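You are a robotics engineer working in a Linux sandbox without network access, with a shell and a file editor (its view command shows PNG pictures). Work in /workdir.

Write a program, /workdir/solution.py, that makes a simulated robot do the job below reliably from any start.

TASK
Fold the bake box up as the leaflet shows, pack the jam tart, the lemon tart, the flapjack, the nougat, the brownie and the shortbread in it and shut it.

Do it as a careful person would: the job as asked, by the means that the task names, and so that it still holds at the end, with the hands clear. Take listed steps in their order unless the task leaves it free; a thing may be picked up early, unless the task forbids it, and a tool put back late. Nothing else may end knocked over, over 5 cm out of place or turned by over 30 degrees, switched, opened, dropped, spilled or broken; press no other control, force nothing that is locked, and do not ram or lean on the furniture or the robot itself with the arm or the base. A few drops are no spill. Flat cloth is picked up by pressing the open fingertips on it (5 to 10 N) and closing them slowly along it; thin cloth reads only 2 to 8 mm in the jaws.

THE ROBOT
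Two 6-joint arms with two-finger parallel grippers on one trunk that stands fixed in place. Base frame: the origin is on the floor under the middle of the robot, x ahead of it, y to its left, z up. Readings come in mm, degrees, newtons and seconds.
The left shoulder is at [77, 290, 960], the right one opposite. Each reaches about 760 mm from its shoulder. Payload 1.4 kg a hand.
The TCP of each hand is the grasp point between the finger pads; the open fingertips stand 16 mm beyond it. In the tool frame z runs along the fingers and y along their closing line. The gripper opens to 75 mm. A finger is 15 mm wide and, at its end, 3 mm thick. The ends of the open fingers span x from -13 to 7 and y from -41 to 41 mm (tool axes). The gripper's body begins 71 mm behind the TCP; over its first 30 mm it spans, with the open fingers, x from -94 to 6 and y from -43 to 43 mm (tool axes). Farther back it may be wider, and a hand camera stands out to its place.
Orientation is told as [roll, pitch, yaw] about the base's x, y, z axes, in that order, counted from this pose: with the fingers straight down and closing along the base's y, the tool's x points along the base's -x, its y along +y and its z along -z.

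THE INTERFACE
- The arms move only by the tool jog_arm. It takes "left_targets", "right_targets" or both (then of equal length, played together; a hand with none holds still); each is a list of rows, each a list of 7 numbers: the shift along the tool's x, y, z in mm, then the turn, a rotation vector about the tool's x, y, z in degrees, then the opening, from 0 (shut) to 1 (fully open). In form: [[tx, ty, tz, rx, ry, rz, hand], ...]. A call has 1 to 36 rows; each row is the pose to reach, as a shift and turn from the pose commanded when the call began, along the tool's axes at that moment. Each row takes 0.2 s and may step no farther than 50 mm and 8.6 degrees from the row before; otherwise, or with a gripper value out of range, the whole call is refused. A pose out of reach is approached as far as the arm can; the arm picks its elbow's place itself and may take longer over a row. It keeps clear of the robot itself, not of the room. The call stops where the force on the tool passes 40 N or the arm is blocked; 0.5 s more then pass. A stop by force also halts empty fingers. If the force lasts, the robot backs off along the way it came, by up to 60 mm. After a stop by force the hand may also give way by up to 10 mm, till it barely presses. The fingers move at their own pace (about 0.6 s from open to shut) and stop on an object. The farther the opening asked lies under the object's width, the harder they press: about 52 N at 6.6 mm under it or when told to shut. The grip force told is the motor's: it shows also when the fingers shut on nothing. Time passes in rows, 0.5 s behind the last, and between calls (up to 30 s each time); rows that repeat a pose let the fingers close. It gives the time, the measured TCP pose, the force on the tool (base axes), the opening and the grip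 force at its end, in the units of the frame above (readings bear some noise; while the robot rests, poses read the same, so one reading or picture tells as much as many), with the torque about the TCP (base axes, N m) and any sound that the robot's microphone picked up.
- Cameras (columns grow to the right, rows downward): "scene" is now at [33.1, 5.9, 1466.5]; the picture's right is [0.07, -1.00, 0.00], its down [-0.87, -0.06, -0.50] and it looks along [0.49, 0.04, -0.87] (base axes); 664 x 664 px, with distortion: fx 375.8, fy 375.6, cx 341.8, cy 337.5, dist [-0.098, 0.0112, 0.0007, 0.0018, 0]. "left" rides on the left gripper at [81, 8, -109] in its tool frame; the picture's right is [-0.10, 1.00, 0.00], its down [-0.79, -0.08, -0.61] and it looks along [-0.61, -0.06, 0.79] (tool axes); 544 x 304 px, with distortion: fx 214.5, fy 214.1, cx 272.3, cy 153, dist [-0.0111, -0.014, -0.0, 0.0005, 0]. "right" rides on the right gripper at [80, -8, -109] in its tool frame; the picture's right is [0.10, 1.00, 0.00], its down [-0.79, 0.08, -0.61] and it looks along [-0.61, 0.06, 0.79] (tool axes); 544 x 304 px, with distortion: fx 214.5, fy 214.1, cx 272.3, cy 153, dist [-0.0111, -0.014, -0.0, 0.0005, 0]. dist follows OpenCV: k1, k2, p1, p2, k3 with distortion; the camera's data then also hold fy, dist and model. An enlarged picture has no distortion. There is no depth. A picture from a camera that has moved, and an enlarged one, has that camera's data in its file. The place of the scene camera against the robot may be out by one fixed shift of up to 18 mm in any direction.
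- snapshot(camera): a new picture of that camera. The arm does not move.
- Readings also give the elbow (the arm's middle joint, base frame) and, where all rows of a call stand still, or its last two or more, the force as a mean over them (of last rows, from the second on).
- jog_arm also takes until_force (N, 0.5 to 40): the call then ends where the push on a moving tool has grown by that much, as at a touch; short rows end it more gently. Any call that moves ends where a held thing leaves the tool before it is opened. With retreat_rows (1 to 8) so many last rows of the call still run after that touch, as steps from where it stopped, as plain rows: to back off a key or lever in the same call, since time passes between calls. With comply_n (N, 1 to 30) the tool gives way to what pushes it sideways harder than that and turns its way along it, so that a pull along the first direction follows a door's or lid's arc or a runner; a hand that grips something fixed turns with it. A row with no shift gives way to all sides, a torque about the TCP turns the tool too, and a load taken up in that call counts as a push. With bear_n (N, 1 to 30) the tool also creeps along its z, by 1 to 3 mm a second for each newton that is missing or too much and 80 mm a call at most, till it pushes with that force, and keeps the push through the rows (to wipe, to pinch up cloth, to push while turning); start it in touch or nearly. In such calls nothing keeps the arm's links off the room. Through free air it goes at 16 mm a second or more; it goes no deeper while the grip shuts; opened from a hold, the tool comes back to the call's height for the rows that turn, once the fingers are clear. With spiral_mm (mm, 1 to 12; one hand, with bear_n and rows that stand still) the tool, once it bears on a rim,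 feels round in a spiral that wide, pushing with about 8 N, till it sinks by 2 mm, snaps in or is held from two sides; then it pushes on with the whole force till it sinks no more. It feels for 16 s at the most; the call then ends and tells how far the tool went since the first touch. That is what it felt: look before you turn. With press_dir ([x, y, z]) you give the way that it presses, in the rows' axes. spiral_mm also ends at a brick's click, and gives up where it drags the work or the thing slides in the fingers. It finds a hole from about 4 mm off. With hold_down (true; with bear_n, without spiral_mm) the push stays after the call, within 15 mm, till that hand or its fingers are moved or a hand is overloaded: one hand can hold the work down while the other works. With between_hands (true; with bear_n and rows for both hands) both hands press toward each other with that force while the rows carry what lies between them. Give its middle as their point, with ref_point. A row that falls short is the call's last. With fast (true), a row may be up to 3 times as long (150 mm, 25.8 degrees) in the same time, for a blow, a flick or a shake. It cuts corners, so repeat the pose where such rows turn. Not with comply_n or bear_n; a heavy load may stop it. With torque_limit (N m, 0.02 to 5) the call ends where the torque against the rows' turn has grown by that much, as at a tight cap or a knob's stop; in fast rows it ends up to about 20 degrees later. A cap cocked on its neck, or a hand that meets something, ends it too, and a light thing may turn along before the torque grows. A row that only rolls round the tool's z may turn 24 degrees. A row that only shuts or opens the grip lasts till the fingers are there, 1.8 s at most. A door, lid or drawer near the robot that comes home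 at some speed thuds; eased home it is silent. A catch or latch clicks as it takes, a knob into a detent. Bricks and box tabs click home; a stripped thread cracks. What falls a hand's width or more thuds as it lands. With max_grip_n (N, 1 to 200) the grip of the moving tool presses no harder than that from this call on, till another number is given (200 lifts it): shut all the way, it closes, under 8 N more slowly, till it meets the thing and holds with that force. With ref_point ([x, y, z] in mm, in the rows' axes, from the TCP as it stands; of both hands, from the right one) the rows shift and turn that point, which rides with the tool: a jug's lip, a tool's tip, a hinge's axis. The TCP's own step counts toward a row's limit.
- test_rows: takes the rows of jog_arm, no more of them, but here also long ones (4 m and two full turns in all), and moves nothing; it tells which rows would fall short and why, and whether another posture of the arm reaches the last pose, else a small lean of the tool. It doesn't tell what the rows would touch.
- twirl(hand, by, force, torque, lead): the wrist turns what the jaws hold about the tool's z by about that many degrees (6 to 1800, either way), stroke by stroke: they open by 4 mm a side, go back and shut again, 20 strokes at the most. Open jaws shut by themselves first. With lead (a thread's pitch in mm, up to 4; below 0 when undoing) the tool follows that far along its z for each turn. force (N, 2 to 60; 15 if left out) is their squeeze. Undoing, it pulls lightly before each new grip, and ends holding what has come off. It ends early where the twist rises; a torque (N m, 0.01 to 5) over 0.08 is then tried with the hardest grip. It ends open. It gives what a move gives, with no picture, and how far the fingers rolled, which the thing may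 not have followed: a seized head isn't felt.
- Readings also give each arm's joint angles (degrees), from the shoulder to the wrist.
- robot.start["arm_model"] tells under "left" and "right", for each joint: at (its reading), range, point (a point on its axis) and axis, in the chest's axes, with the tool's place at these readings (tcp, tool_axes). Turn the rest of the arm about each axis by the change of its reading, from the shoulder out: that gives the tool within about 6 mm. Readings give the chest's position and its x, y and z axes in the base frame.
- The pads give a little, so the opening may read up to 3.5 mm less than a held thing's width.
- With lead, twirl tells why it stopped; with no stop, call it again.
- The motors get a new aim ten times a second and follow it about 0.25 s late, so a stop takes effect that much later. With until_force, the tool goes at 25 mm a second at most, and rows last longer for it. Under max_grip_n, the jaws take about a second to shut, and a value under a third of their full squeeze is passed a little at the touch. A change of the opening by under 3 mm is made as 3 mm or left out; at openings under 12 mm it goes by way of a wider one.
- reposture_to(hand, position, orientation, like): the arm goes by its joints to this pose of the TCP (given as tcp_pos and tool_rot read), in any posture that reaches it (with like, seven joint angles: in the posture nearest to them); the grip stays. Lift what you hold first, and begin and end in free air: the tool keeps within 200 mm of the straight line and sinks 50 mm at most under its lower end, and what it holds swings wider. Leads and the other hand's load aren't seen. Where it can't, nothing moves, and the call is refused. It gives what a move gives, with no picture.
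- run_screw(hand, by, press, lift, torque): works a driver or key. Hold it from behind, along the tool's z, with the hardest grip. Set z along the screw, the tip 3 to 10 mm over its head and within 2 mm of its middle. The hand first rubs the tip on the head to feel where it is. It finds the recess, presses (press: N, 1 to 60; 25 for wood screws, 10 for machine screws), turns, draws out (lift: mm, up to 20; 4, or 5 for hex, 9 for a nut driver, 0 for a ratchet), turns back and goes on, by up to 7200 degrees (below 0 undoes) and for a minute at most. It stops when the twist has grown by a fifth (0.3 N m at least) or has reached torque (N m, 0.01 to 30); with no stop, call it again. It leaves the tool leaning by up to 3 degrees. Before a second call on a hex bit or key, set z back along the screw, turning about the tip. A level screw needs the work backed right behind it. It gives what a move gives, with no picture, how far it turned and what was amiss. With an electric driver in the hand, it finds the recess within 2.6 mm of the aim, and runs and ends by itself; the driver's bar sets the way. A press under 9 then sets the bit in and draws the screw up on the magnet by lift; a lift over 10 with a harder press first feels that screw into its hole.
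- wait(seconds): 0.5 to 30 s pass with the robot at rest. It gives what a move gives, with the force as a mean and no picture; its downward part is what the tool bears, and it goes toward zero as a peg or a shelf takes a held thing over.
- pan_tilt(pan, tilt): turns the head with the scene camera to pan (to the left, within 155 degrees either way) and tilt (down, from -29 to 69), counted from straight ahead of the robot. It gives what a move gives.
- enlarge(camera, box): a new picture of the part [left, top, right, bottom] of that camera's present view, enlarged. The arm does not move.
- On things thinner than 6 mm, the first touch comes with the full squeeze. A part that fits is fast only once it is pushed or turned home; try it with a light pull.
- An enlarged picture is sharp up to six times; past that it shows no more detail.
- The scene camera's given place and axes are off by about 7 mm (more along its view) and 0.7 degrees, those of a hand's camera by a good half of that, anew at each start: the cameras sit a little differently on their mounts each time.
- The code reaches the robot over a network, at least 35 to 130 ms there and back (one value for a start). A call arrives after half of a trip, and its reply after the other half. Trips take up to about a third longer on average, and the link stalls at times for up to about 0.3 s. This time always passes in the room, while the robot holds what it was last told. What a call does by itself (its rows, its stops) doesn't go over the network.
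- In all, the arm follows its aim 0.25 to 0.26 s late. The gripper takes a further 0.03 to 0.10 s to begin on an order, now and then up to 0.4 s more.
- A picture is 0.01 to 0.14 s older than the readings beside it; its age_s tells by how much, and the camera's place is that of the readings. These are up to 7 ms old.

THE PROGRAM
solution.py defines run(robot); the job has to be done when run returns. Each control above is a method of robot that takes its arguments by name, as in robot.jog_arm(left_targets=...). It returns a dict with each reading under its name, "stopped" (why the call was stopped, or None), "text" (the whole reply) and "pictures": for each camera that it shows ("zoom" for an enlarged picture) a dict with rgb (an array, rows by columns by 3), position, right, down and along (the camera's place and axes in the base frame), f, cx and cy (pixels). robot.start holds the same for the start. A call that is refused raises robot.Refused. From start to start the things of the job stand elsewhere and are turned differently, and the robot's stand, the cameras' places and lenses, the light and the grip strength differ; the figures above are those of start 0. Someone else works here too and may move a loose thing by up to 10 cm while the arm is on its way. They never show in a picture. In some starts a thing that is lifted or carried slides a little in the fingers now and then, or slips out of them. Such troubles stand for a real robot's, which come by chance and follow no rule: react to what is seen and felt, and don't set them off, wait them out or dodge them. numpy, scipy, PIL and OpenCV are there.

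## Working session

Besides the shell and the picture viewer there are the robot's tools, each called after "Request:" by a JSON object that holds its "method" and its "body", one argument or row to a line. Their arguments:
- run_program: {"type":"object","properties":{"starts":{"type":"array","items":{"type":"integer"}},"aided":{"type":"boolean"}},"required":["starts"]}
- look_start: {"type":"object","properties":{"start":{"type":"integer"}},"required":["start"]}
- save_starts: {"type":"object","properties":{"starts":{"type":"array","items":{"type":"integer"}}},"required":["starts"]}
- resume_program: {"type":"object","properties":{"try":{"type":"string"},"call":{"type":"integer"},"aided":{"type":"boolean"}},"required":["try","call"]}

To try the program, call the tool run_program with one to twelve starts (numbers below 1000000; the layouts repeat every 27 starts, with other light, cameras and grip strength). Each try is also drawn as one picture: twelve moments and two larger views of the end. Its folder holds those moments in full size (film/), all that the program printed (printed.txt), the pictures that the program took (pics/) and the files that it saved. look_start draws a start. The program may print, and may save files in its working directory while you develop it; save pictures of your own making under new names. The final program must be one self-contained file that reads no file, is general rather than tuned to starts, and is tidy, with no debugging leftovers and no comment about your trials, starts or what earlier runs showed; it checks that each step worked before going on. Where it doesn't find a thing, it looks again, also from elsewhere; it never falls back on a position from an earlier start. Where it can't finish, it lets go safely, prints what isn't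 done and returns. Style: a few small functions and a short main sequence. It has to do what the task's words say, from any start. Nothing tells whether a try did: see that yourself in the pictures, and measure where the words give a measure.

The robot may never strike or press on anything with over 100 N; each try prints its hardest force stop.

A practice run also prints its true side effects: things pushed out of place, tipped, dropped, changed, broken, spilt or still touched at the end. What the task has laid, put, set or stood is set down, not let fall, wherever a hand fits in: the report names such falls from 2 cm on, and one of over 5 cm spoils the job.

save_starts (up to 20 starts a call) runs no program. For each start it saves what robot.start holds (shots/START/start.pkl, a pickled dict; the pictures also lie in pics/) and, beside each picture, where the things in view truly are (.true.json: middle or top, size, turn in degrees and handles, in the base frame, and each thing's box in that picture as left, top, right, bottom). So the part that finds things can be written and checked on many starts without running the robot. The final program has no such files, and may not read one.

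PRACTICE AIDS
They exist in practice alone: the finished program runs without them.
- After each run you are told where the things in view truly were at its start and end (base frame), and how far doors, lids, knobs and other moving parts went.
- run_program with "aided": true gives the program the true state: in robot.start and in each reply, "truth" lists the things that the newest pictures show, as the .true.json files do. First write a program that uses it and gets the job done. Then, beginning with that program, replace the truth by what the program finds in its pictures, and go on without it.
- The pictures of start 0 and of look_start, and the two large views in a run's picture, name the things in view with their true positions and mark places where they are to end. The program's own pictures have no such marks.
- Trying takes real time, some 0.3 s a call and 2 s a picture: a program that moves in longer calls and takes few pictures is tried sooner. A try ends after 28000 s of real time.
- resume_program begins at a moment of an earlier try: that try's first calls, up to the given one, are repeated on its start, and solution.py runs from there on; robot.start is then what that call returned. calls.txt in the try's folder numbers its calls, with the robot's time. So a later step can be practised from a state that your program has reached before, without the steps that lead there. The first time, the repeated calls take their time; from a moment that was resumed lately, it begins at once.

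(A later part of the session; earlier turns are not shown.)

Request:
{"method": "run_program", "body": {
  "starts": [83,90,94,95,96,47,49,52,57,59,44,77],
  "aided": true
}}

```text
start 83: the program ran to its end; ended at 1945 s after 884 calls; force stops 0; side effects: bake brownie broken; picture: runs/073_start83/film.png
truly, at the start (base frame, mm): bake box middle [393.0, 192.0, 741.0], turned 7.0 degrees; jam tart middle [399.0, -97.0, 752.0], turned -138.0 degrees; bake box inside top [392.0, 194.0, 743.0], turned 7.0 degrees; lemon tart middle [339.0, -143.0, 752.0], turned -150.0 degrees; flapjack middle [444.0, -157.0, 753.0], turned -139.0 degrees; nougat middle [384.0, -203.0, 754.0], turned -146.0 degrees; brownie middle [489.0, -217.0, 754.0], turned -135.0 degrees; shortbread middle [429.0, -263.0, 752.0], turned -148.0 degrees; bake box left front ear middle [291.0, 77.0, 741.0], turned to -0.0 degrees (shut 90.0, open 0.0); bake box front wall middle [405.0, 92.0, 741.0], turned to -0.0 degrees (shut 90.0, open 0.0); bake box left side middle [278.0, 178.0, 741.0], turned to 0.0 degrees (shut 90.0, open 0.0); bake box wall top middle [408.0, 66.0, 741.0], turned to -0.0 degrees (shut 90.0, open 0.0); baking tray middle [414.0, -180.0, 744.0], turned -143.0 degrees; bake box inner wall middle [411.0, 40.0, 741.0], turned to 0.0 degrees (shut 90.0, open 0.0); bake box left back ear middle [267.0, 277.0, 741.0], turned to 0.0 degrees (shut 90.0, open 0.0); bake box back wall middle [381.0, 292.0, 741.0], turned to -0.0 degrees (shut 90.0, open 0.0)
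truly, at the end (base frame, mm): bake box middle [377.0, 80.0, 741.0], turned -15.0 degrees; bake box inside top [377.0, 82.0, 743.0], turned -15.0 degrees; lemon tart middle [432.0, 96.0, 751.0], turned -117.0 degrees; flapjack middle [317.0, 68.0, 752.0], turned 165.0 degrees; nougat middle [384.0, 112.0, 753.0], turned -103.0 degrees; brownie middle [421.0, 42.0, 753.0], turned 165.0 degrees; shortbread middle [373.0, 62.0, 751.0], turned -105.0 degrees; bake box left back ear middle [332.0, 168.0, 765.0], turned to 89.4 degrees (shut 90.0, open 0.0); baking tray middle [418.0, -179.0, 744.0], turned -143.0 degrees; bake box back wall middle [397.0, 155.0, 765.0], turned to 87.5 degrees (shut 90.0, open 0.0)
truly, parts that move: bake box left front ear turns from 90 (shut) to 0 (open) degrees: -0 at the start, -22.7 to 156 on the way, 89.6 at the end; bake box front wall turns from 90 (shut) to 0 (open) degrees: -0 at the start, -0 to 90.6 on the way, 89.5 at the end; bake box left side turns from 90 (shut) to 0 (open) degrees: 0 at the start, 0 to 144.2 on the way, 89.7 at the end; bake box wall top turns from 90 (shut) to 0 (open) degrees: -0 at the start, -0.1 to 95.9 on the way, 81.1 at the end; bake box inner wall turns from 90 (shut) to 0 (open) degrees: 0 at the start, -5.1 to 110.5 on the way, 97.9 at the end; bake box left back ear turns from 90 (shut) to 0 (open) degrees: 0 at the start, -22.7 to 153.4 on the way, 89.4 at the end; bake box back wall turns from 90 (shut) to 0 (open) degrees: -0 at the start, -3.7 to 90.6 on the way, 87.5 at the end; bake box lid flap turns from 90 (shut) to 0 (open) degrees: 0 at the start, 0 to 105.6 on the way, 84.5 at the end

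start 90: the program ran to its end; ended at 1871 s after 857 calls; force stops 0; side effects: bake brownie broken; picture: runs/073_start90/film.png
truly, at the start (base frame, mm): bake box middle [374.0, 188.0, 741.0], turned -71.0 degrees; jam tart middle [424.0, -38.0, 752.0], turned -85.0 degrees; bake box inside top [376.0, 189.0, 743.0], turned -71.0 degrees; lemon tart middle [424.0, -114.0, 752.0], turned -97.0 degrees; flapjack middle [499.0, -38.0, 753.0], turned -86.0 degrees; nougat middle [499.0, -114.0, 754.0], turned -93.0 degrees; brownie middle [574.0, -37.0, 754.0], turned -82.0 degrees; shortbread middle [574.0, -113.0, 752.0], turned -95.0 degrees; bake box inner wall middle [228.0, 139.0, 741.0], turned to -0.0 degrees (shut 90.0, open 0.0); bake box wall top middle [254.0, 148.0, 741.0], turned to -0.0 degrees (shut 90.0, open 0.0); bake box right front ear middle [314.0, 46.0, 741.0], turned to -0.0 degrees (shut 90.0, open 0.0); bake box front wall middle [279.0, 156.0, 741.0], turned to -0.0 degrees (shut 90.0, open 0.0); bake box right side middle [411.0, 79.0, 741.0], turned to 0.0 degrees (shut 90.0, open 0.0); bake box left front ear middle [240.0, 264.0, 741.0], turned to -0.0 degrees (shut 90.0, open 0.0); baking tray middle [499.0, -76.0, 744.0], turned -90.0 degrees; bake box left side middle [337.0, 297.0, 741.0], turned to 0.0 degrees (shut 90.0, open 0.0)
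truly, at the end (base frame, mm): bake box middle [395.0, 125.0, 741.0], turned -13.0 degrees; jam tart middle [353.0, 166.0, 751.0], turned -98.0 degrees; bake box inside top [395.0, 127.0, 743.0], turned -13.0 degrees; lemon tart middle [459.0, 142.0, 751.0], turned -109.0 degrees; flapjack middle [331.0, 114.0, 752.0], turned 168.0 degrees; nougat middle [404.0, 159.0, 753.0], turned -105.0 degrees; brownie middle [444.0, 90.0, 753.0], turned -104.0 degrees; shortbread middle [390.0, 102.0, 751.0], turned -13.0 degrees; bake box back wall middle [413.0, 201.0, 765.0], turned to 87.5 degrees (shut 90.0, open 0.0); bake box left lid wing middle [311.0, 150.0, 767.0], turned to 88.6 degrees (shut 90.0, open 0.0); bake box left side middle [306.0, 146.0, 765.0], turned to 90.0 degrees (shut 90.0, open 0.0)
truly, parts that move: bake box inner wall turns from 90 (shut) to 0 (open) degrees: -0 at the start, -0 to 107.9 on the way, 98.2 at the end; bake box wall top turns from 90 (shut) to 0 (open) degrees: -0 at the start, -0.1 to 97.8 on the way, 80.8 at the end; bake box right front ear turns from 90 (shut) to 0 (open) degrees: -0 at the start, -73.5 to 151.7 on the way, 89.6 at the end; bake box front wall turns from 90 (shut) to 0 (open) degrees: -0 at the start, -0 to 90.6 on the way, 89.5 at the end; bake box right side turns from 90 (shut) to 0 (open) degrees: 0 at the start, 0 to 161 on the way, 90.1 at the end; bake box left front ear turns from 90 (shut) to 0 (open) degrees: -0 at the start, -71.4 to 150.1 on the way, 89.6 at the end; bake box left side turns from 90 (shut) to 0 (open) degrees: 0 at the start, 0 to 158.7 on the way, 90 at the end; bake box left back ear turns from 90 (shut) to 0 (open) degrees: 0 at the start, -71.4 to 151.4 on the way, 89.4 at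 the end

start 94: the program ran to its end; ended at 2037 s after 875 calls; force stops 0; side effects: bake brownie broken; picture: runs/073_start94/film.png
truly, at the start (base frame, mm): bake box middle [485.0, 149.0, 741.0], turned -37.0 degrees; jam tart middle [536.0, -289.0, 752.0], turned 41.0 degrees; bake box inside top [486.0, 151.0, 743.0], turned -37.0 degrees; lemon tart middle [597.0, -244.0, 752.0], turned 29.0 degrees; flapjack middle [491.0, -229.0, 753.0], turned 40.0 degrees; nougat middle [553.0, -183.0, 754.0], turned 33.0 degrees; brownie middle [447.0, -168.0, 754.0], turned 44.0 degrees; shortbread middle [508.0, -123.0, 752.0], turned 31.0 degrees; bake box left front ear middle [331.0, 137.0, 741.0], turned to -0.0 degrees (shut 90.0, open 0.0); bake box inner wall middle [392.0, 27.0, 741.0], turned to 0.0 degrees (shut 90.0, open 0.0); bake box wall top middle [408.0, 48.0, 741.0], turned to -0.0 degrees (shut 90.0, open 0.0); bake box front wall middle [424.0, 69.0, 741.0], turned to -0.0 degrees (shut 90.0, open 0.0); bake box left side middle [393.0, 219.0, 741.0], turned to 0.0 degrees (shut 90.0, open 0.0); bake box right front ear middle [514.0, -2.0, 741.0], turned to -0.0 degrees (shut 90.0, open 0.0); bake box left back ear middle [454.0, 298.0, 741.0], turned to 0.0 degrees (shut 90.0, open 0.0); bake box right side middle [576.0, 80.0, 741.0], turned to 0.0 degrees (shut 90.0, open 0.0)
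truly, at the end (base frame, mm): bake box middle [368.0, 109.0, 741.0], turned 0.0 degrees; jam tart middle [314.0, 137.0, 751.0], turned -138.0 degrees; bake box inside top [368.0, 111.0, 743.0], turned 0.0 degrees; lemon tart middle [413.0, 137.0, 751.0], turned 31.0 degrees; flapjack middle [315.0, 82.0, 752.0], turned 179.0 degrees; nougat middle [369.0, 140.0, 753.0], turned 89.0 degrees; brownie middle [418.0, 83.0, 753.0], turned 3.0 degrees; shortbread middle [371.0, 76.0, 751.0], turned 90.0 degrees; bake box left back ear middle [303.0, 182.0, 765.0], turned to 89.4 degrees (shut 90.0, open 0.0); bake box back wall middle [368.0, 187.0, 765.0], turned to 87.5 degrees (shut 90.0, open 0.0); baking tray middle [522.0, -206.0, 744.0], turned 36.0 degrees; bake box right back ear middle [434.0, 182.0, 765.0], turned to 89.4 degrees (shut 90.0, open 0.0)
truly, parts that move: bake box left front ear turns from 90 (shut) to 0 (open) degrees: -0 at the start, -24.3 to 127.2 on the way, 89.6 at the end; bake box inner wall turns from 90 (shut) to 0 (open) degrees: 0 at the start, -2.8 to 107.8 on the way, 98.8 at the end; bake box wall top turns from 90 (shut) to 0 (open) degrees: -0 at the start, -0.1 to 97.4 on the way, 80.2 at the end; bake box front wall turns from 90 (shut) to 0 (open) degrees: -0 at the start, -2.7 to 90.5 on the way, 89.5 at the end; bake box left side turns from 90 (shut) to 0 (open) degrees: 0 at the start, 0 to 144.8 on the way, 89.3 at the end; bake box right front ear turns from 90 (shut) to 0 (open) degrees: -0 at the start, -42.4 to 133.3 on the way, 89.6 at the end; bake box left back ear turns from 90 (shut) to 0 (open) degrees: 0 at the start, -24.3 to 151.4 on the way, 89.4 at the end; bake box right side turns from 90 (shut) to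 0 (open) degrees: 0 at the start, 0 to 152.6 on the way, 89.6 at the end

start 95: the program ran to its end; ended at 1673 s after 770 calls; force stops 0; side effects: bake brownie broken; brownie was let fall 4 cm into its place; picture: runs/073_start95/film.png
truly, at the start (base frame, mm): bake box middle [415.0, 113.0, 741.0], turned -61.0 degrees; jam tart middle [591.0, -198.0, 752.0], turned 150.0 degrees; bake box inside top [416.0, 114.0, 743.0], turned -61.0 degrees; lemon tart middle [529.0, -154.0, 752.0], turned 138.0 degrees; flapjack middle [548.0, -260.0, 753.0], turned 149.0 degrees; nougat middle [485.0, -216.0, 754.0], turned 142.0 degrees; brownie middle [504.0, -321.0, 754.0], turned 153.0 degrees; shortbread middle [442.0, -277.0, 752.0], turned 140.0 degrees; bake box inner wall middle [281.0, 39.0, 741.0], turned to 0.0 degrees (shut 90.0, open 0.0); bake box wall top middle [304.0, 52.0, 741.0], turned to -0.0 degrees (shut 90.0, open 0.0); bake box front wall middle [327.0, 65.0, 741.0], turned to -0.0 degrees (shut 90.0, open 0.0); bake box left front ear middle [270.0, 164.0, 741.0], turned to -0.0 degrees (shut 90.0, open 0.0); bake box right front ear middle [381.0, -37.0, 741.0], turned to -0.0 degrees (shut 90.0, open 0.0); bake box left side middle [359.0, 214.0, 741.0], turned to 0.0 degrees (shut 90.0, open 0.0); bake box right side middle [471.0, 13.0, 741.0], turned to 0.0 degrees (shut 90.0, open 0.0); baking tray middle [516.0, -238.0, 744.0], turned 145.0 degrees
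truly, at the end (base frame, mm): bake box middle [370.0, 97.0, 741.0], turned -37.0 degrees; jam tart middle [353.0, 149.0, 751.0], turned -65.0 degrees; bake box inside top [371.0, 98.0, 743.0], turned -37.0 degrees; lemon tart middle [430.0, 87.0, 751.0], turned 99.0 degrees; flapjack middle [318.0, 103.0, 752.0], turned -37.0 degrees; nougat middle [390.0, 121.0, 753.0], turned -127.0 degrees; brownie middle [496.0, -322.0, 754.0], turned 169.0 degrees; shortbread middle [442.0, -277.0, 752.0], turned 140.0 degrees; bake box left lid wing middle [410.0, 296.0, 803.0], turned to 86.4 degrees (shut 90.0, open 0.0); bake box lid flap middle [525.0, 301.0, 831.0], turned to 57.4 degrees (shut 90.0, open 0.0); bake box left back ear middle [364.0, 197.0, 765.0], turned to 84.7 degrees (shut 90.0, open 0.0); bake box lid middle [483.0, 246.0, 786.0], turned to -0.5 degrees (shut 90.0, open 0.0); bake box left side middle [297.0, 152.0, 765.0], turned to 90.1 degrees (shut 90.0, open 0.0); baking tray middle [516.0, -238.0, 744.0], turned 145.0 degrees; bake box back wall middle [429.0, 175.0, 750.0], turned to 22.1 degrees (shut 90.0, open 0.0)
truly, parts that move: bake box inner wall turns from 90 (shut) to 0 (open) degrees: 0 at the start, -2.2 to 107.4 on the way, 98.5 at the end; bake box wall top turns from 90 (shut) to 0 (open) degrees: -0 at the start, -0 to 97.8 on the way, 80.5 at the end; bake box front wall turns from 90 (shut) to 0 (open) degrees: -0 at the start, -0.1 to 90.6 on the way, 89.5 at the end; bake box left front ear turns from 90 (shut) to 0 (open) degrees: -0 at the start, -51.1 to 152.3 on the way, 89.6 at the end; bake box right front ear turns from 90 (shut) to 0 (open) degrees: -0 at the start, -75 to 149.8 on the way, 89.6 at the end; bake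 box left side turns from 90 (shut) to 0 (open) degrees: 0 at the start, 0 to 155.2 on the way, 90.1 at the end; bake box right side turns from 90 (shut) to 0 (open) degrees: 0 at the start, 0 to 162.2 on the way, 90 at the end; bake box left back ear turns from 90 (shut) to 0 (open) degrees: 0 at the start, -51.5 to 143.9 on the way, 84.7 at the end
Not done from this step on: pack brownie (the brownie has not come along)

start 96: the program ran to its end; ended at 1888 s after 837 calls; force stops 0; side effects: bake nougat broken; picture: runs/073_start96/film.png
truly, at the start (base frame, mm): bake box middle [397.0, 143.0, 741.0], turned -72.0 degrees; jam tart middle [355.0, -163.0, 752.0], turned -58.0 degrees; bake box inside top [399.0, 144.0, 743.0], turned -72.0 degrees; lemon tart middle [389.0, -231.0, 752.0], turned -70.0 degrees; flapjack middle [421.0, -129.0, 753.0], turned -59.0 degrees; nougat middle [456.0, -196.0, 754.0], turned -66.0 degrees; brownie middle [488.0, -94.0, 754.0], turned -55.0 degrees; shortbread middle [523.0, -162.0, 752.0], turned -68.0 degrees; bake box front wall middle [302.0, 112.0, 741.0], turned to -0.0 degrees (shut 90.0, open 0.0); bake box wall top middle [276.0, 103.0, 741.0], turned to -0.0 degrees (shut 90.0, open 0.0); bake box inner wall middle [251.0, 95.0, 741.0], turned to 0.0 degrees (shut 90.0, open 0.0); baking tray middle [439.0, -162.0, 744.0], turned -63.0 degrees; bake box left front ear middle [264.0, 220.0, 741.0], turned to -0.0 degrees (shut 90.0, open 0.0); bake box right front ear middle [336.0, 2.0, 741.0], turned to -0.0 degrees (shut 90.0, open 0.0); bake box left side middle [361.0, 252.0, 741.0], turned to 0.0 degrees (shut 90.0, open 0.0); bake box right side middle [433.0, 34.0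, 741.0], turned to 0.0 degrees (shut 90.0, open 0.0)
truly, at the end (base frame, mm): bake box middle [384.0, 56.0, 741.0], turned -3.0 degrees; jam tart middle [329.0, 70.0, 751.0], turned 167.0 degrees; bake box inside top [384.0, 58.0, 743.0], turned -3.0 degrees; lemon tart middle [453.0, 66.0, 751.0], turned -74.0 degrees; flapjack middle [329.0, 30.0, 752.0], turned 177.0 degrees; nougat middle [385.0, 89.0, 753.0], turned 87.0 degrees; brownie middle [428.0, 26.0, 753.0], turned -89.0 degrees; shortbread middle [385.0, 30.0, 751.0], turned -3.0 degrees; bake box left lid wing middle [300.0, 123.0, 842.0], turned to 88.5 degrees (shut 90.0, open 0.0); bake box lid flap middle [387.0, 112.0, 932.0], turned to -22.4 degrees (shut 90.0, open 0.0); bake box lid middle [389.0, 136.0, 846.0], turned to 58.5 degrees (shut 90.0, open 0.0); baking tray middle [439.0, -162.0, 744.0], turned -63.0 degrees; bake box left back ear middle [324.0, 133.0, 764.0], turned to 89.1 degrees (shut 90.0, open 0.0); bake box back wall middle [389.0, 147.0, 760.0], turned to 52.1 degrees (shut 90.0, open 0.0)
truly, parts that move: bake box front wall turns from 90 (shut) to 0 (open) degrees: -0 at the start, -0 to 90.6 on the way, 90.5 at the end; bake box wall top turns from 90 (shut) to 0 (open) degrees: -0 at the start, -0.1 to 94.8 on the way, 82.2 at the end; bake box inner wall turns from 90 (shut) to 0 (open) degrees: 0 at the start, -0.9 to 106.7 on the way, 96.9 at the end; bake box left front ear turns from 90 (shut) to 0 (open) degrees: -0 at the start, -27.9 to 127.2 on the way, 90 at the end; bake box right front ear turns from 90 (shut) to 0 (open) degrees: -0 at the start, -65.7 to 134.5 on the way, 90 at the end; bake box left side turns from 90 (shut) to 0 (open) degrees: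 0 at the start, 0 to 146.7 on the way, 91.6 at the end; bake box right side turns from 90 (shut) to 0 (open) degrees: 0 at the start, 0 to 160.1 on the way, 91.6 at the end; bake box left back ear turns from 90 (shut) to 0 (open) degrees: 0 at the start, -27.9 to 151.9 on the way, 89.1 at the end
Not done from this step on: shut (the left arm was stopped: its way is out of reach)

start 47: the program ran to its end; ended at 1025 s after 427 calls; force stops 0; side effects: none; picture: runs/073_start47/film.png
truly, at the start (base frame, mm): bake box middle [447.0, 318.0, 741.0], turned -27.0 degrees; jam tart middle [360.0, -127.0, 752.0], turned 7.0 degrees; bake box inside top [448.0, 320.0, 743.0], turned -27.0 degrees; lemon tart middle [436.0, -124.0, 752.0], turned -5.0 degrees; flapjack middle [358.0, -52.0, 753.0], turned 6.0 degrees; nougat middle [434.0, -49.0, 754.0], turned -1.0 degrees; brownie middle [355.0, 23.0, 754.0], turned 10.0 degrees; shortbread middle [431.0, 26.0, 752.0], turned -3.0 degrees; baking tray middle [396.0, -50.0, 744.0], turned 2.0 degrees; bake box left front ear middle [298.0, 280.0, 741.0], turned to -0.0 degrees (shut 90.0, open 0.0); bake box wall top middle [389.0, 205.0, 741.0], turned to -0.0 degrees (shut 90.0, open 0.0); bake box inner wall middle [377.0, 182.0, 741.0], turned to 0.0 degrees (shut 90.0, open 0.0); bake box front wall middle [401.0, 229.0, 741.0], turned to -0.0 degrees (shut 90.0, open 0.0); bake box left side middle [345.0, 371.0, 741.0], turned to 0.0 degrees (shut 90.0, open 0.0); bake box right front ear middle [502.0, 174.0, 741.0], turned to -0.0 degrees (shut 90.0, open 0.0); bake box right side middle [550.0, 265.0, 741.0], turned to 0.0 degrees (shut 90.0, open 0.0)
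truly, at the end (base frame, mm): bake box middle [402.0, 285.0, 742.0], turned 13.0 degrees; jam tart middle [360.0, -127.0, 752.0], turned 7.0 degrees; bake box inside top [401.0, 286.0, 743.0], turned 13.0 degrees; lemon tart middle [436.0, -124.0, 752.0], turned -5.0 degrees; flapjack middle [358.0, -52.0, 753.0], turned 6.0 degrees; nougat middle [434.0, -49.0, 754.0], turned -1.0 degrees; brownie middle [355.0, 23.0, 754.0], turned 10.0 degrees; shortbread middle [431.0, 26.0, 752.0], turned -3.0 degrees; bake box left lid wing middle [256.0, 455.0, 742.0], turned to 0.6 degrees (shut 90.0, open 0.0); bake box lid middle [359.0, 475.0, 742.0], turned to -0.0 degrees (shut 90.0, open 0.0); bake box lid flap middle [340.0, 563.0, 742.0], turned to 0.1 degrees (shut 90.0, open 0.0); bake box left back ear middle [321.0, 341.0, 767.0], turned to 90.1 degrees (shut 90.0, open 0.0); bake box back wall middle [380.0, 382.0, 742.0], turned to -0.0 degrees (shut 90.0, open 0.0); bake box left side middle [311.0, 264.0, 765.0], turned to 85.2 degrees (shut 90.0, open 0.0); bake box right back ear middle [449.0, 370.0, 764.0], turned to 90.1 degrees (shut 90.0, open 0.0); bake box right lid wing middle [461.0, 501.0, 742.0], turned to 0.1 degrees (shut 90.0, open 0.0)
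truly, parts that move: bake box left front ear turns from 90 (shut) to 0 (open) degrees: -0 at the start, -21.4 to 133.6 on the way, 78.4 at the end; bake box wall top turns from 90 (shut) to 0 (open) degrees: -0 at the start, -0 to 83.8 on the way, 34.5 at the end; bake box inner wall turns from 90 (shut) to 0 (open) degrees: 0 at the start, 0 to 19.1 on the way, 4.8 at the end; bake box front wall turns from 90 (shut) to 0 (open) degrees: -0 at the start, -0.5 to 65.3 on the way, 31.9 at the end; bake box left side turns from 90 (shut) to 0 (open) degrees: 0 at the start, 0 to 143.8 on the way, 85.2 at the end; bake box right front ear turns from 90 (shut) to 0 (open) degrees: -0 at the start, -61.3 to 147.1 on the way, 88.1 at the end; bake box right side turns from 90 (shut) to 0 (open) degrees: 0 at the start, 0 to 158.6 on the way, 91.9 at the end; bake box left back ear turns from 90 (shut) to 0 (open) degrees: 0 at the start, -21.4 to 153.4 on the way, 90.1 at the end
Not done from this step on: lock front (no hand reaches the box there)

start 49: the program ran to its end; ended at 2034 s after 896 calls; force stops 0; side effects: none; picture: runs/073_start49/film.png
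truly, at the start (base frame, mm): bake box middle [335.0, 366.0, 741.0], turned -68.0 degrees; jam tart middle [380.0, -17.0, 752.0], turned -80.0 degrees; bake box inside top [337.0, 366.0, 743.0], turned -68.0 degrees; lemon tart middle [386.0, -93.0, 752.0], turned -92.0 degrees; flapjack middle [455.0, -11.0, 753.0], turned -81.0 degrees; nougat middle [461.0, -87.0, 754.0], turned -88.0 degrees; brownie middle [530.0, -5.0, 754.0], turned -77.0 degrees; shortbread middle [536.0, -81.0, 752.0], turned -90.0 degrees; bake box right side middle [377.0, 258.0, 741.0], turned to 0.0 degrees (shut 90.0, open 0.0); bake box right front ear middle [282.0, 221.0, 741.0], turned to -0.0 degrees (shut 90.0, open 0.0); bake box front wall middle [242.0, 329.0, 741.0], turned to -0.0 degrees (shut 90.0, open 0.0); bake box right back ear middle [470.0, 295.0, 741.0], turned to 0.0 degrees (shut 90.0, open 0.0); bake box wall top middle [217.0, 319.0, 741.0], turned to -0.0 degrees (shut 90.0, open 0.0); bake box back wall middle [428.0, 402.0, 741.0], turned to -0.0 degrees (shut 90.0, open 0.0); bake box inner wall middle [192.0, 309.0, 741.0], turned to -0.0 degrees (shut 90.0, open 0.0); bake box left side middle [293.0, 473.0, 741.0], turned to 0.0 degrees (shut 90.0, open 0.0)
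truly, at the end (base frame, mm): bake box middle [326.0, 146.0, 741.0], turned -8.0 degrees; bake box inside top [326.0, 148.0, 743.0], turned -8.0 degrees; flapjack middle [270.0, 131.0, 752.0], turned -9.0 degrees; nougat middle [334.0, 176.0, 753.0], turned -99.0 degrees; brownie middle [375.0, 115.0, 753.0], turned -98.0 degrees; shortbread middle [325.0, 123.0, 751.0], turned -99.0 degrees; bake box left back ear middle [272.0, 228.0, 765.0], turned to 89.4 degrees (shut 90.0, open 0.0); bake box back wall middle [337.0, 223.0, 765.0], turned to 87.5 degrees (shut 90.0, open 0.0); bake box left lid wing middle [241.0, 163.0, 767.0], turned to 89.9 degrees (shut 90.0, open 0.0); bake box left side middle [235.0, 159.0, 765.0], turned to 89.7 degrees (shut 90.0, open 0.0); bake box lid middle [327.0, 153.0, 785.0], turned to 95.2 degrees (shut 90.0, open 0.0)
truly, parts that move: bake box right side turns from 90 (shut) to 0 (open) degrees: 0 at the start, 0 to 149 on the way, 89.8 at the end; bake box right front ear turns from 90 (shut) to 0 (open) degrees: -0 at the start, -36.6 to 155.8 on the way, 89.6 at the end; bake box front wall turns from 90 (shut) to 0 (open) degrees: -0 at the start, -0.1 to 90.6 on the way, 89.5 at the end; bake box right back ear turns from 90 (shut) to 0 (open) degrees: 0 at the start, -36.6 to 149.9 on the way, 89.4 at the end; bake box wall top turns from 90 (shut) to 0 (open) degrees: -0 at the start, -0 to 90.9 on the way, 81.2 at the end; bake box back wall turns from 90 (shut) to 0 (open) degrees: -0 at the start, -5.3 to 90.6 on the way, 87.5 at the end; bake box inner wall turns from 90 (shut) to 0 (open) degrees: -0 at the start, -0.1 to 108.8 on the way, 97.8 at the end; bake box left side turns from 90 (shut) to 0 (open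) degrees: 0 at the start, 0 to 148.2 on the way, 89.7 at the end

start 52: the program ran to its end; ended at 1995 s after 876 calls; force stops 0; side effects: none; picture: runs/073_start52/film.png
truly, at the start (base frame, mm): bake box middle [348.0, 329.0, 741.0], turned -21.0 degrees; jam tart middle [321.0, -128.0, 752.0], turned 33.0 degrees; bake box inside top [348.0, 331.0, 743.0], turned -21.0 degrees; lemon tart middle [388.0, -93.0, 752.0], turned 21.0 degrees; flapjack middle [286.0, -61.0, 753.0], turned 32.0 degrees; nougat middle [353.0, -26.0, 754.0], turned 25.0 degrees; brownie middle [251.0, 5.0, 754.0], turned 36.0 degrees; shortbread middle [318.0, 40.0, 752.0], turned 23.0 degrees; baking tray middle [320.0, -44.0, 744.0], turned 28.0 degrees; bake box front wall middle [311.0, 236.0, 741.0], turned to -0.0 degrees (shut 90.0, open 0.0); bake box wall top middle [302.0, 211.0, 741.0], turned to -0.0 degrees (shut 90.0, open 0.0); bake box right side middle [455.0, 287.0, 741.0], turned to 0.0 degrees (shut 90.0, open 0.0); bake box right front ear middle [418.0, 192.0, 741.0], turned to -0.0 degrees (shut 90.0, open 0.0); bake box inner wall middle [292.0, 186.0, 741.0], turned to 0.0 degrees (shut 90.0, open 0.0); bake box back wall middle [384.0, 423.0, 741.0], turned to -0.0 degrees (shut 90.0, open 0.0); bake box left side middle [240.0, 371.0, 741.0], turned to 0.0 degrees (shut 90.0, open 0.0)
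truly, at the end (base frame, mm): bake box middle [470.0, 180.0, 741.0], turned 8.0 degrees; bake box inside top [469.0, 182.0, 743.0], turned 8.0 degrees; lemon tart middle [518.0, 219.0, 751.0], turned 30.0 degrees; brownie middle [532.0, 167.0, 753.0], turned -172.0 degrees; shortbread middle [473.0, 159.0, 751.0], turned 98.0 degrees; bake box left back ear middle [395.0, 244.0, 765.0], turned to 89.4 degrees (shut 90.0, open 0.0); bake box back wall middle [459.0, 257.0, 765.0], turned to 87.6 degrees (shut 90.0, open 0.0); bake box left lid wing middle [383.0, 173.0, 767.0], turned to 91.1 degrees (shut 90.0, open 0.0); bake box left side middle [379.0, 168.0, 765.0], turned to 89.7 degrees (shut 90.0, open 0.0); bake box lid middle [469.0, 187.0, 785.0], turned to 95.0 degrees (shut 90.0, open 0.0)
truly, parts that move: bake box front wall turns from 90 (shut) to 0 (open) degrees: -0 at the start, -1.9 to 90.5 on the way, 89.5 at the end; bake box wall top turns from 90 (shut) to 0 (open) degrees: -0 at the start, -0 to 95.2 on the way, 79.6 at the end; bake box right side turns from 90 (shut) to 0 (open) degrees: 0 at the start, 0 to 150.8 on the way, 88.7 at the end; bake box right front ear turns from 90 (shut) to 0 (open) degrees: -0 at the start, -36.2 to 146.1 on the way, 89.9 at the end; bake box inner wall turns from 90 (shut) to 0 (open) degrees: 0 at the start, -5.2 to 104.5 on the way, 99.4 at the end; bake box back wall turns from 90 (shut) to 0 (open) degrees: -0 at the start, -1.9 to 90.6 on the way, 87.6 at the end; bake box left side turns from 90 (shut) to 0 (open) degrees: 0 at the start, 0 to 146 on the way, 89.7 at the end; bake box left back ear turns from 90 (shut) to 0 (open) degrees: 0 at the start, -27.1 to 150.7 on the way, 89.4 at the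 end

start 57: the program ran to its end; ended at 1385 s after 657 calls; force stops 0; side effects: none; picture: runs/073_start57/film.png
truly, at the start (base frame, mm): bake box middle [417.0, 239.0, 741.0], turned -98.0 degrees; jam tart middle [296.0, -145.0, 752.0], turned -26.0 degrees; bake box inside top [418.0, 239.0, 743.0], turned -98.0 degrees; lemon tart middle [361.0, -185.0, 752.0], turned -38.0 degrees; flapjack middle [335.0, -81.0, 753.0], turned -27.0 degrees; nougat middle [400.0, -121.0, 754.0], turned -34.0 degrees; brownie middle [374.0, -17.0, 754.0], turned -23.0 degrees; shortbread middle [439.0, -57.0, 752.0], turned -36.0 degrees; bake box right front ear middle [299.0, 139.0, 741.0], turned to -0.0 degrees (shut 90.0, open 0.0); bake box right side middle [401.0, 125.0, 741.0], turned to 0.0 degrees (shut 90.0, open 0.0); bake box front wall middle [317.0, 253.0, 741.0], turned to -0.0 degrees (shut 90.0, open 0.0); bake box wall top middle [291.0, 257.0, 741.0], turned to -0.0 degrees (shut 90.0, open 0.0); bake box inner wall middle [264.0, 260.0, 741.0], turned to 0.0 degrees (shut 90.0, open 0.0); baking tray middle [367.0, -101.0, 744.0], turned -31.0 degrees; bake box right back ear middle [499.0, 112.0, 741.0], turned to 0.0 degrees (shut 90.0, open 0.0); bake box back wall middle [516.0, 226.0, 741.0], turned to -0.0 degrees (shut 90.0, open 0.0)
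truly, at the end (base frame, mm): bake box middle [358.0, 189.0, 743.0], turned 5.0 degrees; jam tart middle [296.0, -145.0, 752.0], turned -26.0 degrees; bake box inside top [358.0, 191.0, 745.0], turned 5.0 degrees; lemon tart middle [361.0, -185.0, 752.0], turned -38.0 degrees; flapjack middle [335.0, -81.0, 753.0], turned -27.0 degrees; nougat middle [400.0, -121.0, 754.0], turned -34.0 degrees; brownie middle [374.0, -17.0, 754.0], turned -23.0 degrees; shortbread middle [439.0, -57.0, 752.0], turned -36.0 degrees; bake box lid flap middle [333.0, 474.0, 743.0], turned to 0.1 degrees (shut 90.0, open 0.0); bake box left lid wing middle [236.0, 377.0, 742.0], turned to 0.5 degrees (shut 90.0, open 0.0); bake box lid middle [341.0, 383.0, 742.0], turned to 5.4 degrees (shut 90.0, open 0.0); bake box left back ear middle [288.0, 256.0, 768.0], turned to 89.7 degrees (shut 90.0, open 0.0); bake box right lid wing middle [445.0, 396.0, 742.0], turned to 0.2 degrees (shut 90.0, open 0.0); bake box back wall middle [349.0, 289.0, 743.0], turned to -6.4 degrees (shut 90.0, open 0.0); bake box right back ear middle [416.0, 266.0, 768.0], turned to 93.0 degrees (shut 90.0, open 0.0); bake box left side middle [268.0, 180.0, 767.0], turned to 91.9 degrees (shut 90.0, open 0.0)
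truly, parts that move: bake box right front ear turns from 90 (shut) to 0 (open) degrees: -0 at the start, -71.9 to 155.5 on the way, 91.2 at the end; bake box right side turns from 90 (shut) to 0 (open) degrees: 0 at the start, 0 to 158.9 on the way, 91.9 at the end; bake box front wall turns from 90 (shut) to 0 (open) degrees: -0 at the start, -0.2 to 90.6 on the way, 45.9 at the end; bake box wall top turns from 90 (shut) to 0 (open) degrees: -0 at the start, -0 to 60.5 on the way, 33.9 at the end; bake box inner wall turns from 90 (shut) to 0 (open) degrees: 0 at the start, 0 to 128.9 on the way, 75 at the end; bake box right back ear turns from 90 (shut) to 0 (open) degrees: 0 at the start, -84.5 to 157.1 on the way, 93 at the end; bake box back wall turns from 90 (shut) to 0 (open) degrees: -0 at the start, -9.4 to 1.6 on the way, -6.4 at the end; bake box left front ear turns from 90 (shut) to 0 (open) degrees: -0 at the start, -68.6 to 149.3 on the way, 88.5 at the end
Not done from this step on: lock front (the tabs do not click home)

start 59: the program ran to its end; ended at 2899 s after 1208 calls; force stops 0; side effects: none; picture: runs/073_start59/film.png
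truly, at the start (base frame, mm): bake box middle [499.0, 241.0, 741.0], turned -39.0 degrees; jam tart middle [486.0, -157.0, 752.0], turned -21.0 degrees; bake box inside top [500.0, 243.0, 743.0], turned -39.0 degrees; lemon tart middle [555.0, -190.0, 752.0], turned -33.0 degrees; flapjack middle [520.0, -89.0, 753.0], turned -22.0 degrees; nougat middle [588.0, -123.0, 754.0], turned -29.0 degrees; brownie middle [553.0, -22.0, 754.0], turned -18.0 degrees; shortbread middle [621.0, -56.0, 752.0], turned -31.0 degrees; bake box inner wall middle [402.0, 122.0, 741.0], turned to 0.0 degrees (shut 90.0, open 0.0); bake box wall top middle [419.0, 143.0, 741.0], turned to -0.0 degrees (shut 90.0, open 0.0); bake box front wall middle [436.0, 164.0, 741.0], turned to -0.0 degrees (shut 90.0, open 0.0); bake box left front ear middle [345.0, 234.0, 741.0], turned to -0.0 degrees (shut 90.0, open 0.0); baking tray middle [554.0, -106.0, 744.0], turned -26.0 degrees; bake box right front ear middle [524.0, 89.0, 741.0], turned to -0.0 degrees (shut 90.0, open 0.0); bake box left side middle [409.0, 314.0, 741.0], turned to 0.0 degrees (shut 90.0, open 0.0); bake box right side middle [588.0, 169.0, 741.0], turned to 0.0 degrees (shut 90.0, open 0.0)
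truly, at the end (base frame, mm): bake box middle [373.0, 344.0, 744.0], turned -90.0 degrees; jam tart middle [486.0, -157.0, 752.0], turned -21.0 degrees; bake box inside top [375.0, 344.0, 745.0], turned -90.0 degrees; lemon tart middle [555.0, -190.0, 752.0], turned -33.0 degrees; flapjack middle [520.0, -89.0, 753.0], turned -22.0 degrees; nougat middle [588.0, -123.0, 754.0], turned -29.0 degrees; brownie middle [553.0, -22.0, 754.0], turned -18.0 degrees; shortbread middle [621.0, -56.0, 752.0], turned -31.0 degrees; bake box left front ear middle [299.0, 407.0, 765.0], turned to 89.6 degrees (shut 90.0, open 0.0); bake box wall top middle [298.0, 344.0, 789.0], turned to 81.4 degrees (shut 90.0, open 0.0); bake box left side middle [372.0, 436.0, 767.0], turned to 89.7 degrees (shut 90.0, open 0.0); bake box front wall middle [295.0, 344.0, 765.0], turned to 89.4 degrees (shut 90.0, open 0.0); bake box inner wall middle [303.0, 344.0, 766.0], turned to 97.6 degrees (shut 90.0, open 0.0); bake box right front ear middle [299.0, 281.0, 766.0], turned to 89.6 degrees (shut 90.0, open 0.0); bake box left back ear middle [447.0, 409.0, 769.0], turned to 87.5 degrees (shut 90.0, open 0.0); bake box right side middle [372.0, 252.0, 767.0], turned to 88.8 degrees (shut 90.0, open 0.0)
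truly, parts that move: bake box inner wall turns from 90 (shut) to 0 (open) degrees: 0 at the start, -0.1 to 107.3 on the way, 97.6 at the end; bake box wall top turns from 90 (shut) to 0 (open) degrees: -0 at the start, -0.1 to 91.1 on the way, 81.4 at the end; bake box front wall turns from 90 (shut) to 0 (open) degrees: -0 at the start, -0 to 90.5 on the way, 89.4 at the end; bake box left front ear turns from 90 (shut) to 0 (open) degrees: -0 at the start, -31.1 to 153.9 on the way, 89.6 at the end; bake box right front ear turns from 90 (shut) to 0 (open) degrees: -0 at the start, -27.6 to 147.5 on the way, 89.6 at the end; bake box left side turns from 90 (shut) to 0 (open) degrees: 0 at the start, 0 to 147.4 on the way, 89.7 at the end; bake box right side turns from 90 (shut) to 0 (open) degrees: 0 at the start, 0 to 146 on the way, 88.8 at the end; bake box left back ear turns from 90 (shut) to 0 (open) degrees: 0 at the start, -31 to 148.2 on the way, 87.5 at the end
Not done from this step on: fold flap left lid wing (the left lid wing does not stay up)

start 44: the program ran to its end; ended at 1775 s after 801 calls; force stops 1, the hardest at 42 N; side effects: bake brownie broken; picture: runs/073_start44/film.png
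truly, at the start (base frame, mm): bake box middle [397.0, 229.0, 741.0], turned -106.0 degrees; jam tart middle [292.0, -103.0, 752.0], turned -76.0 degrees; bake box inside top [399.0, 228.0, 743.0], turned -106.0 degrees; lemon tart middle [304.0, -178.0, 752.0], turned -88.0 degrees; flapjack middle [367.0, -92.0, 753.0], turned -77.0 degrees; nougat middle [378.0, -167.0, 754.0], turned -84.0 degrees; brownie middle [441.0, -80.0, 754.0], turned -73.0 degrees; shortbread middle [452.0, -155.0, 752.0], turned -86.0 degrees; bake box right front ear middle [266.0, 147.0, 741.0], turned to -0.0 degrees (shut 90.0, open 0.0); bake box right side middle [365.0, 118.0, 741.0], turned to 0.0 degrees (shut 90.0, open 0.0); bake box front wall middle [301.0, 257.0, 741.0], turned to -0.0 degrees (shut 90.0, open 0.0); bake box wall top middle [275.0, 264.0, 741.0], turned to -0.0 degrees (shut 90.0, open 0.0); bake box right back ear middle [461.0, 91.0, 741.0], turned to 0.0 degrees (shut 90.0, open 0.0); bake box inner wall middle [249.0, 272.0, 741.0], turned to 0.0 degrees (shut 90.0, open 0.0); bake box back wall middle [493.0, 201.0, 741.0], turned to -0.0 degrees (shut 90.0, open 0.0); baking tray middle [372.0, -129.0, 744.0], turned -81.0 degrees
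truly, at the end (base frame, mm): bake box middle [343.0, 119.0, 741.0], turned -9.0 degrees; bake box inside top [343.0, 121.0, 743.0], turned -9.0 degrees; flapjack middle [284.0, 104.0, 752.0], turned -9.0 degrees; nougat middle [351.0, 155.0, 753.0], turned -99.0 degrees; brownie middle [388.0, 86.0, 753.0], turned -99.0 degrees; shortbread middle [342.0, 94.0, 751.0], turned -100.0 degrees; bake box left back ear middle [290.0, 202.0, 765.0], turned to 89.4 degrees (shut 90.0, open 0.0); bake box back wall middle [355.0, 196.0, 765.0], turned to 87.5 degrees (shut 90.0, open 0.0); baking tray middle [372.0, -129.0, 744.0], turned -81.0 degrees; bake box left lid wing middle [257.0, 138.0, 767.0], turned to 87.8 degrees (shut 90.0, open 0.0); bake box left side middle [253.0, 134.0, 765.0], turned to 89.7 degrees (shut 90.0, open 0.0)
truly, parts that move: bake box right front ear turns from 90 (shut) to 0 (open) degrees: -0 at the start, -25.7 to 145.1 on the way, 89.6 at the end; bake box right side turns from 90 (shut) to 0 (open) degrees: 0 at the start, 0 to 145.3 on the way, 89.4 at the end; bake box front wall turns from 90 (shut) to 0 (open) degrees: -0 at the start, -0 to 90.6 on the way, 89.5 at the end; bake box wall top turns from 90 (shut) to 0 (open) degrees: -0 at the start, -0 to 97.3 on the way, 78.9 at the end; bake box right back ear turns from 90 (shut) to 0 (open) degrees: 0 at the start, -25.7 to 150.9 on the way, 89.4 at the end; bake box inner wall turns from 90 (shut) to 0 (open) degrees: 0 at the start, -5.2 to 107.2 on the way, 100.1 at the end; bake box back wall turns from 90 (shut) to 0 (open) degrees: -0 at the start, -5.7 to 90.6 on the way, 87.5 at the end; bake box left front ear turns from 90 (shut) to 0 (open) degrees: -0 at the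 start, -30.3 to 152 on the way, 89.6 at the end

start 77: the program ran to its end; ended at 2235 s after 996 calls; force stops 0; side effects: bake flapjack broken; picture: runs/073_start77/film.png
truly, at the start (base frame, mm): bake box middle [453.0, 111.0, 741.0], turned 4.0 degrees; jam tart middle [549.0, -159.0, 752.0], turned -133.0 degrees; bake box inside top [453.0, 113.0, 743.0], turned 4.0 degrees; lemon tart middle [493.0, -211.0, 752.0], turned -145.0 degrees; flapjack middle [599.0, -215.0, 753.0], turned -134.0 degrees; nougat middle [543.0, -266.0, 754.0], turned -141.0 degrees; brownie middle [650.0, -270.0, 754.0], turned -130.0 degrees; shortbread middle [594.0, -321.0, 752.0], turned -143.0 degrees; bake box left front ear middle [346.0, 0.0, 741.0], turned to -0.0 degrees (shut 90.0, open 0.0); bake box left side middle [338.0, 102.0, 741.0], turned to 0.0 degrees (shut 90.0, open 0.0); bake box left back ear middle [331.0, 202.0, 741.0], turned to 0.0 degrees (shut 90.0, open 0.0); bake box front wall middle [461.0, 11.0, 741.0], turned to -0.0 degrees (shut 90.0, open 0.0); bake box wall top middle [463.0, -16.0, 741.0], turned to -0.0 degrees (shut 90.0, open 0.0); bake box inner wall middle [465.0, -42.0, 741.0], turned to 0.0 degrees (shut 90.0, open 0.0); bake box back wall middle [445.0, 211.0, 741.0], turned to -0.0 degrees (shut 90.0, open 0.0); baking tray middle [571.0, -240.0, 744.0], turned -138.0 degrees
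truly, at the end (base frame, mm): bake box middle [398.0, -7.0, 741.0], turned -11.0 degrees; jam tart middle [355.0, 28.0, 751.0], turned -140.0 degrees; bake box inside top [398.0, -6.0, 743.0], turned -11.0 degrees; lemon tart middle [456.0, 7.0, 751.0], turned -153.0 degrees; flapjack middle [341.0, -21.0, 752.0], turned -102.0 degrees; nougat middle [400.0, 21.0, 753.0], turned 169.0 degrees; brownie middle [448.0, -48.0, 753.0], turned -99.0 degrees; shortbread middle [397.0, -36.0, 751.0], turned 170.0 degrees; bake box wall top middle [384.0, -79.0, 789.0], turned to 80.6 degrees (shut 90.0, open 0.0); bake box front wall middle [383.0, -83.0, 765.0], turned to 89.5 degrees (shut 90.0, open 0.0); bake box left front ear middle [323.0, -67.0, 765.0], turned to 89.6 degrees (shut 90.0, open 0.0); bake box inner wall middle [384.0, -76.0, 766.0], turned to 98.4 degrees (shut 90.0, open 0.0); bake box lid flap middle [385.0, -71.0, 763.0], turned to 84.5 degrees (shut 90.0, open 0.0); bake box right front ear middle [445.0, -91.0, 765.0], turned to 89.6 degrees (shut 90.0, open 0.0)
truly, parts that move: bake box left front ear turns from 90 (shut) to 0 (open) degrees: -0 at the start, -30.9 to 126.4 on the way, 89.6 at the end; bake box left side turns from 90 (shut) to 0 (open) degrees: 0 at the start, 0 to 147.4 on the way, 90.3 at the end; bake box left back ear turns from 90 (shut) to 0 (open) degrees: 0 at the start, -30.9 to 146.6 on the way, 89.4 at the end; bake box front wall turns from 90 (shut) to 0 (open) degrees: -0 at the start, -0 to 90.5 on the way, 89.5 at the end; bake box wall top turns from 90 (shut) to 0 (open) degrees: -0 at the start, -0.1 to 91.4 on the way, 80.6 at the end; bake box inner wall turns from 90 (shut) to 0 (open) degrees: 0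 at the start, 0 to 109.4 on the way, 98.4 at the end; bake box back wall turns from 90 (shut) to 0 (open) degrees: -0 at the start, -8.3 to 90.6 on the way, 87.5 at the end; bake box lid flap turns from 90 (shut) to 0 (open) degrees: 0 at the start, 0 to 118 on the way, 84.5 at the end
```

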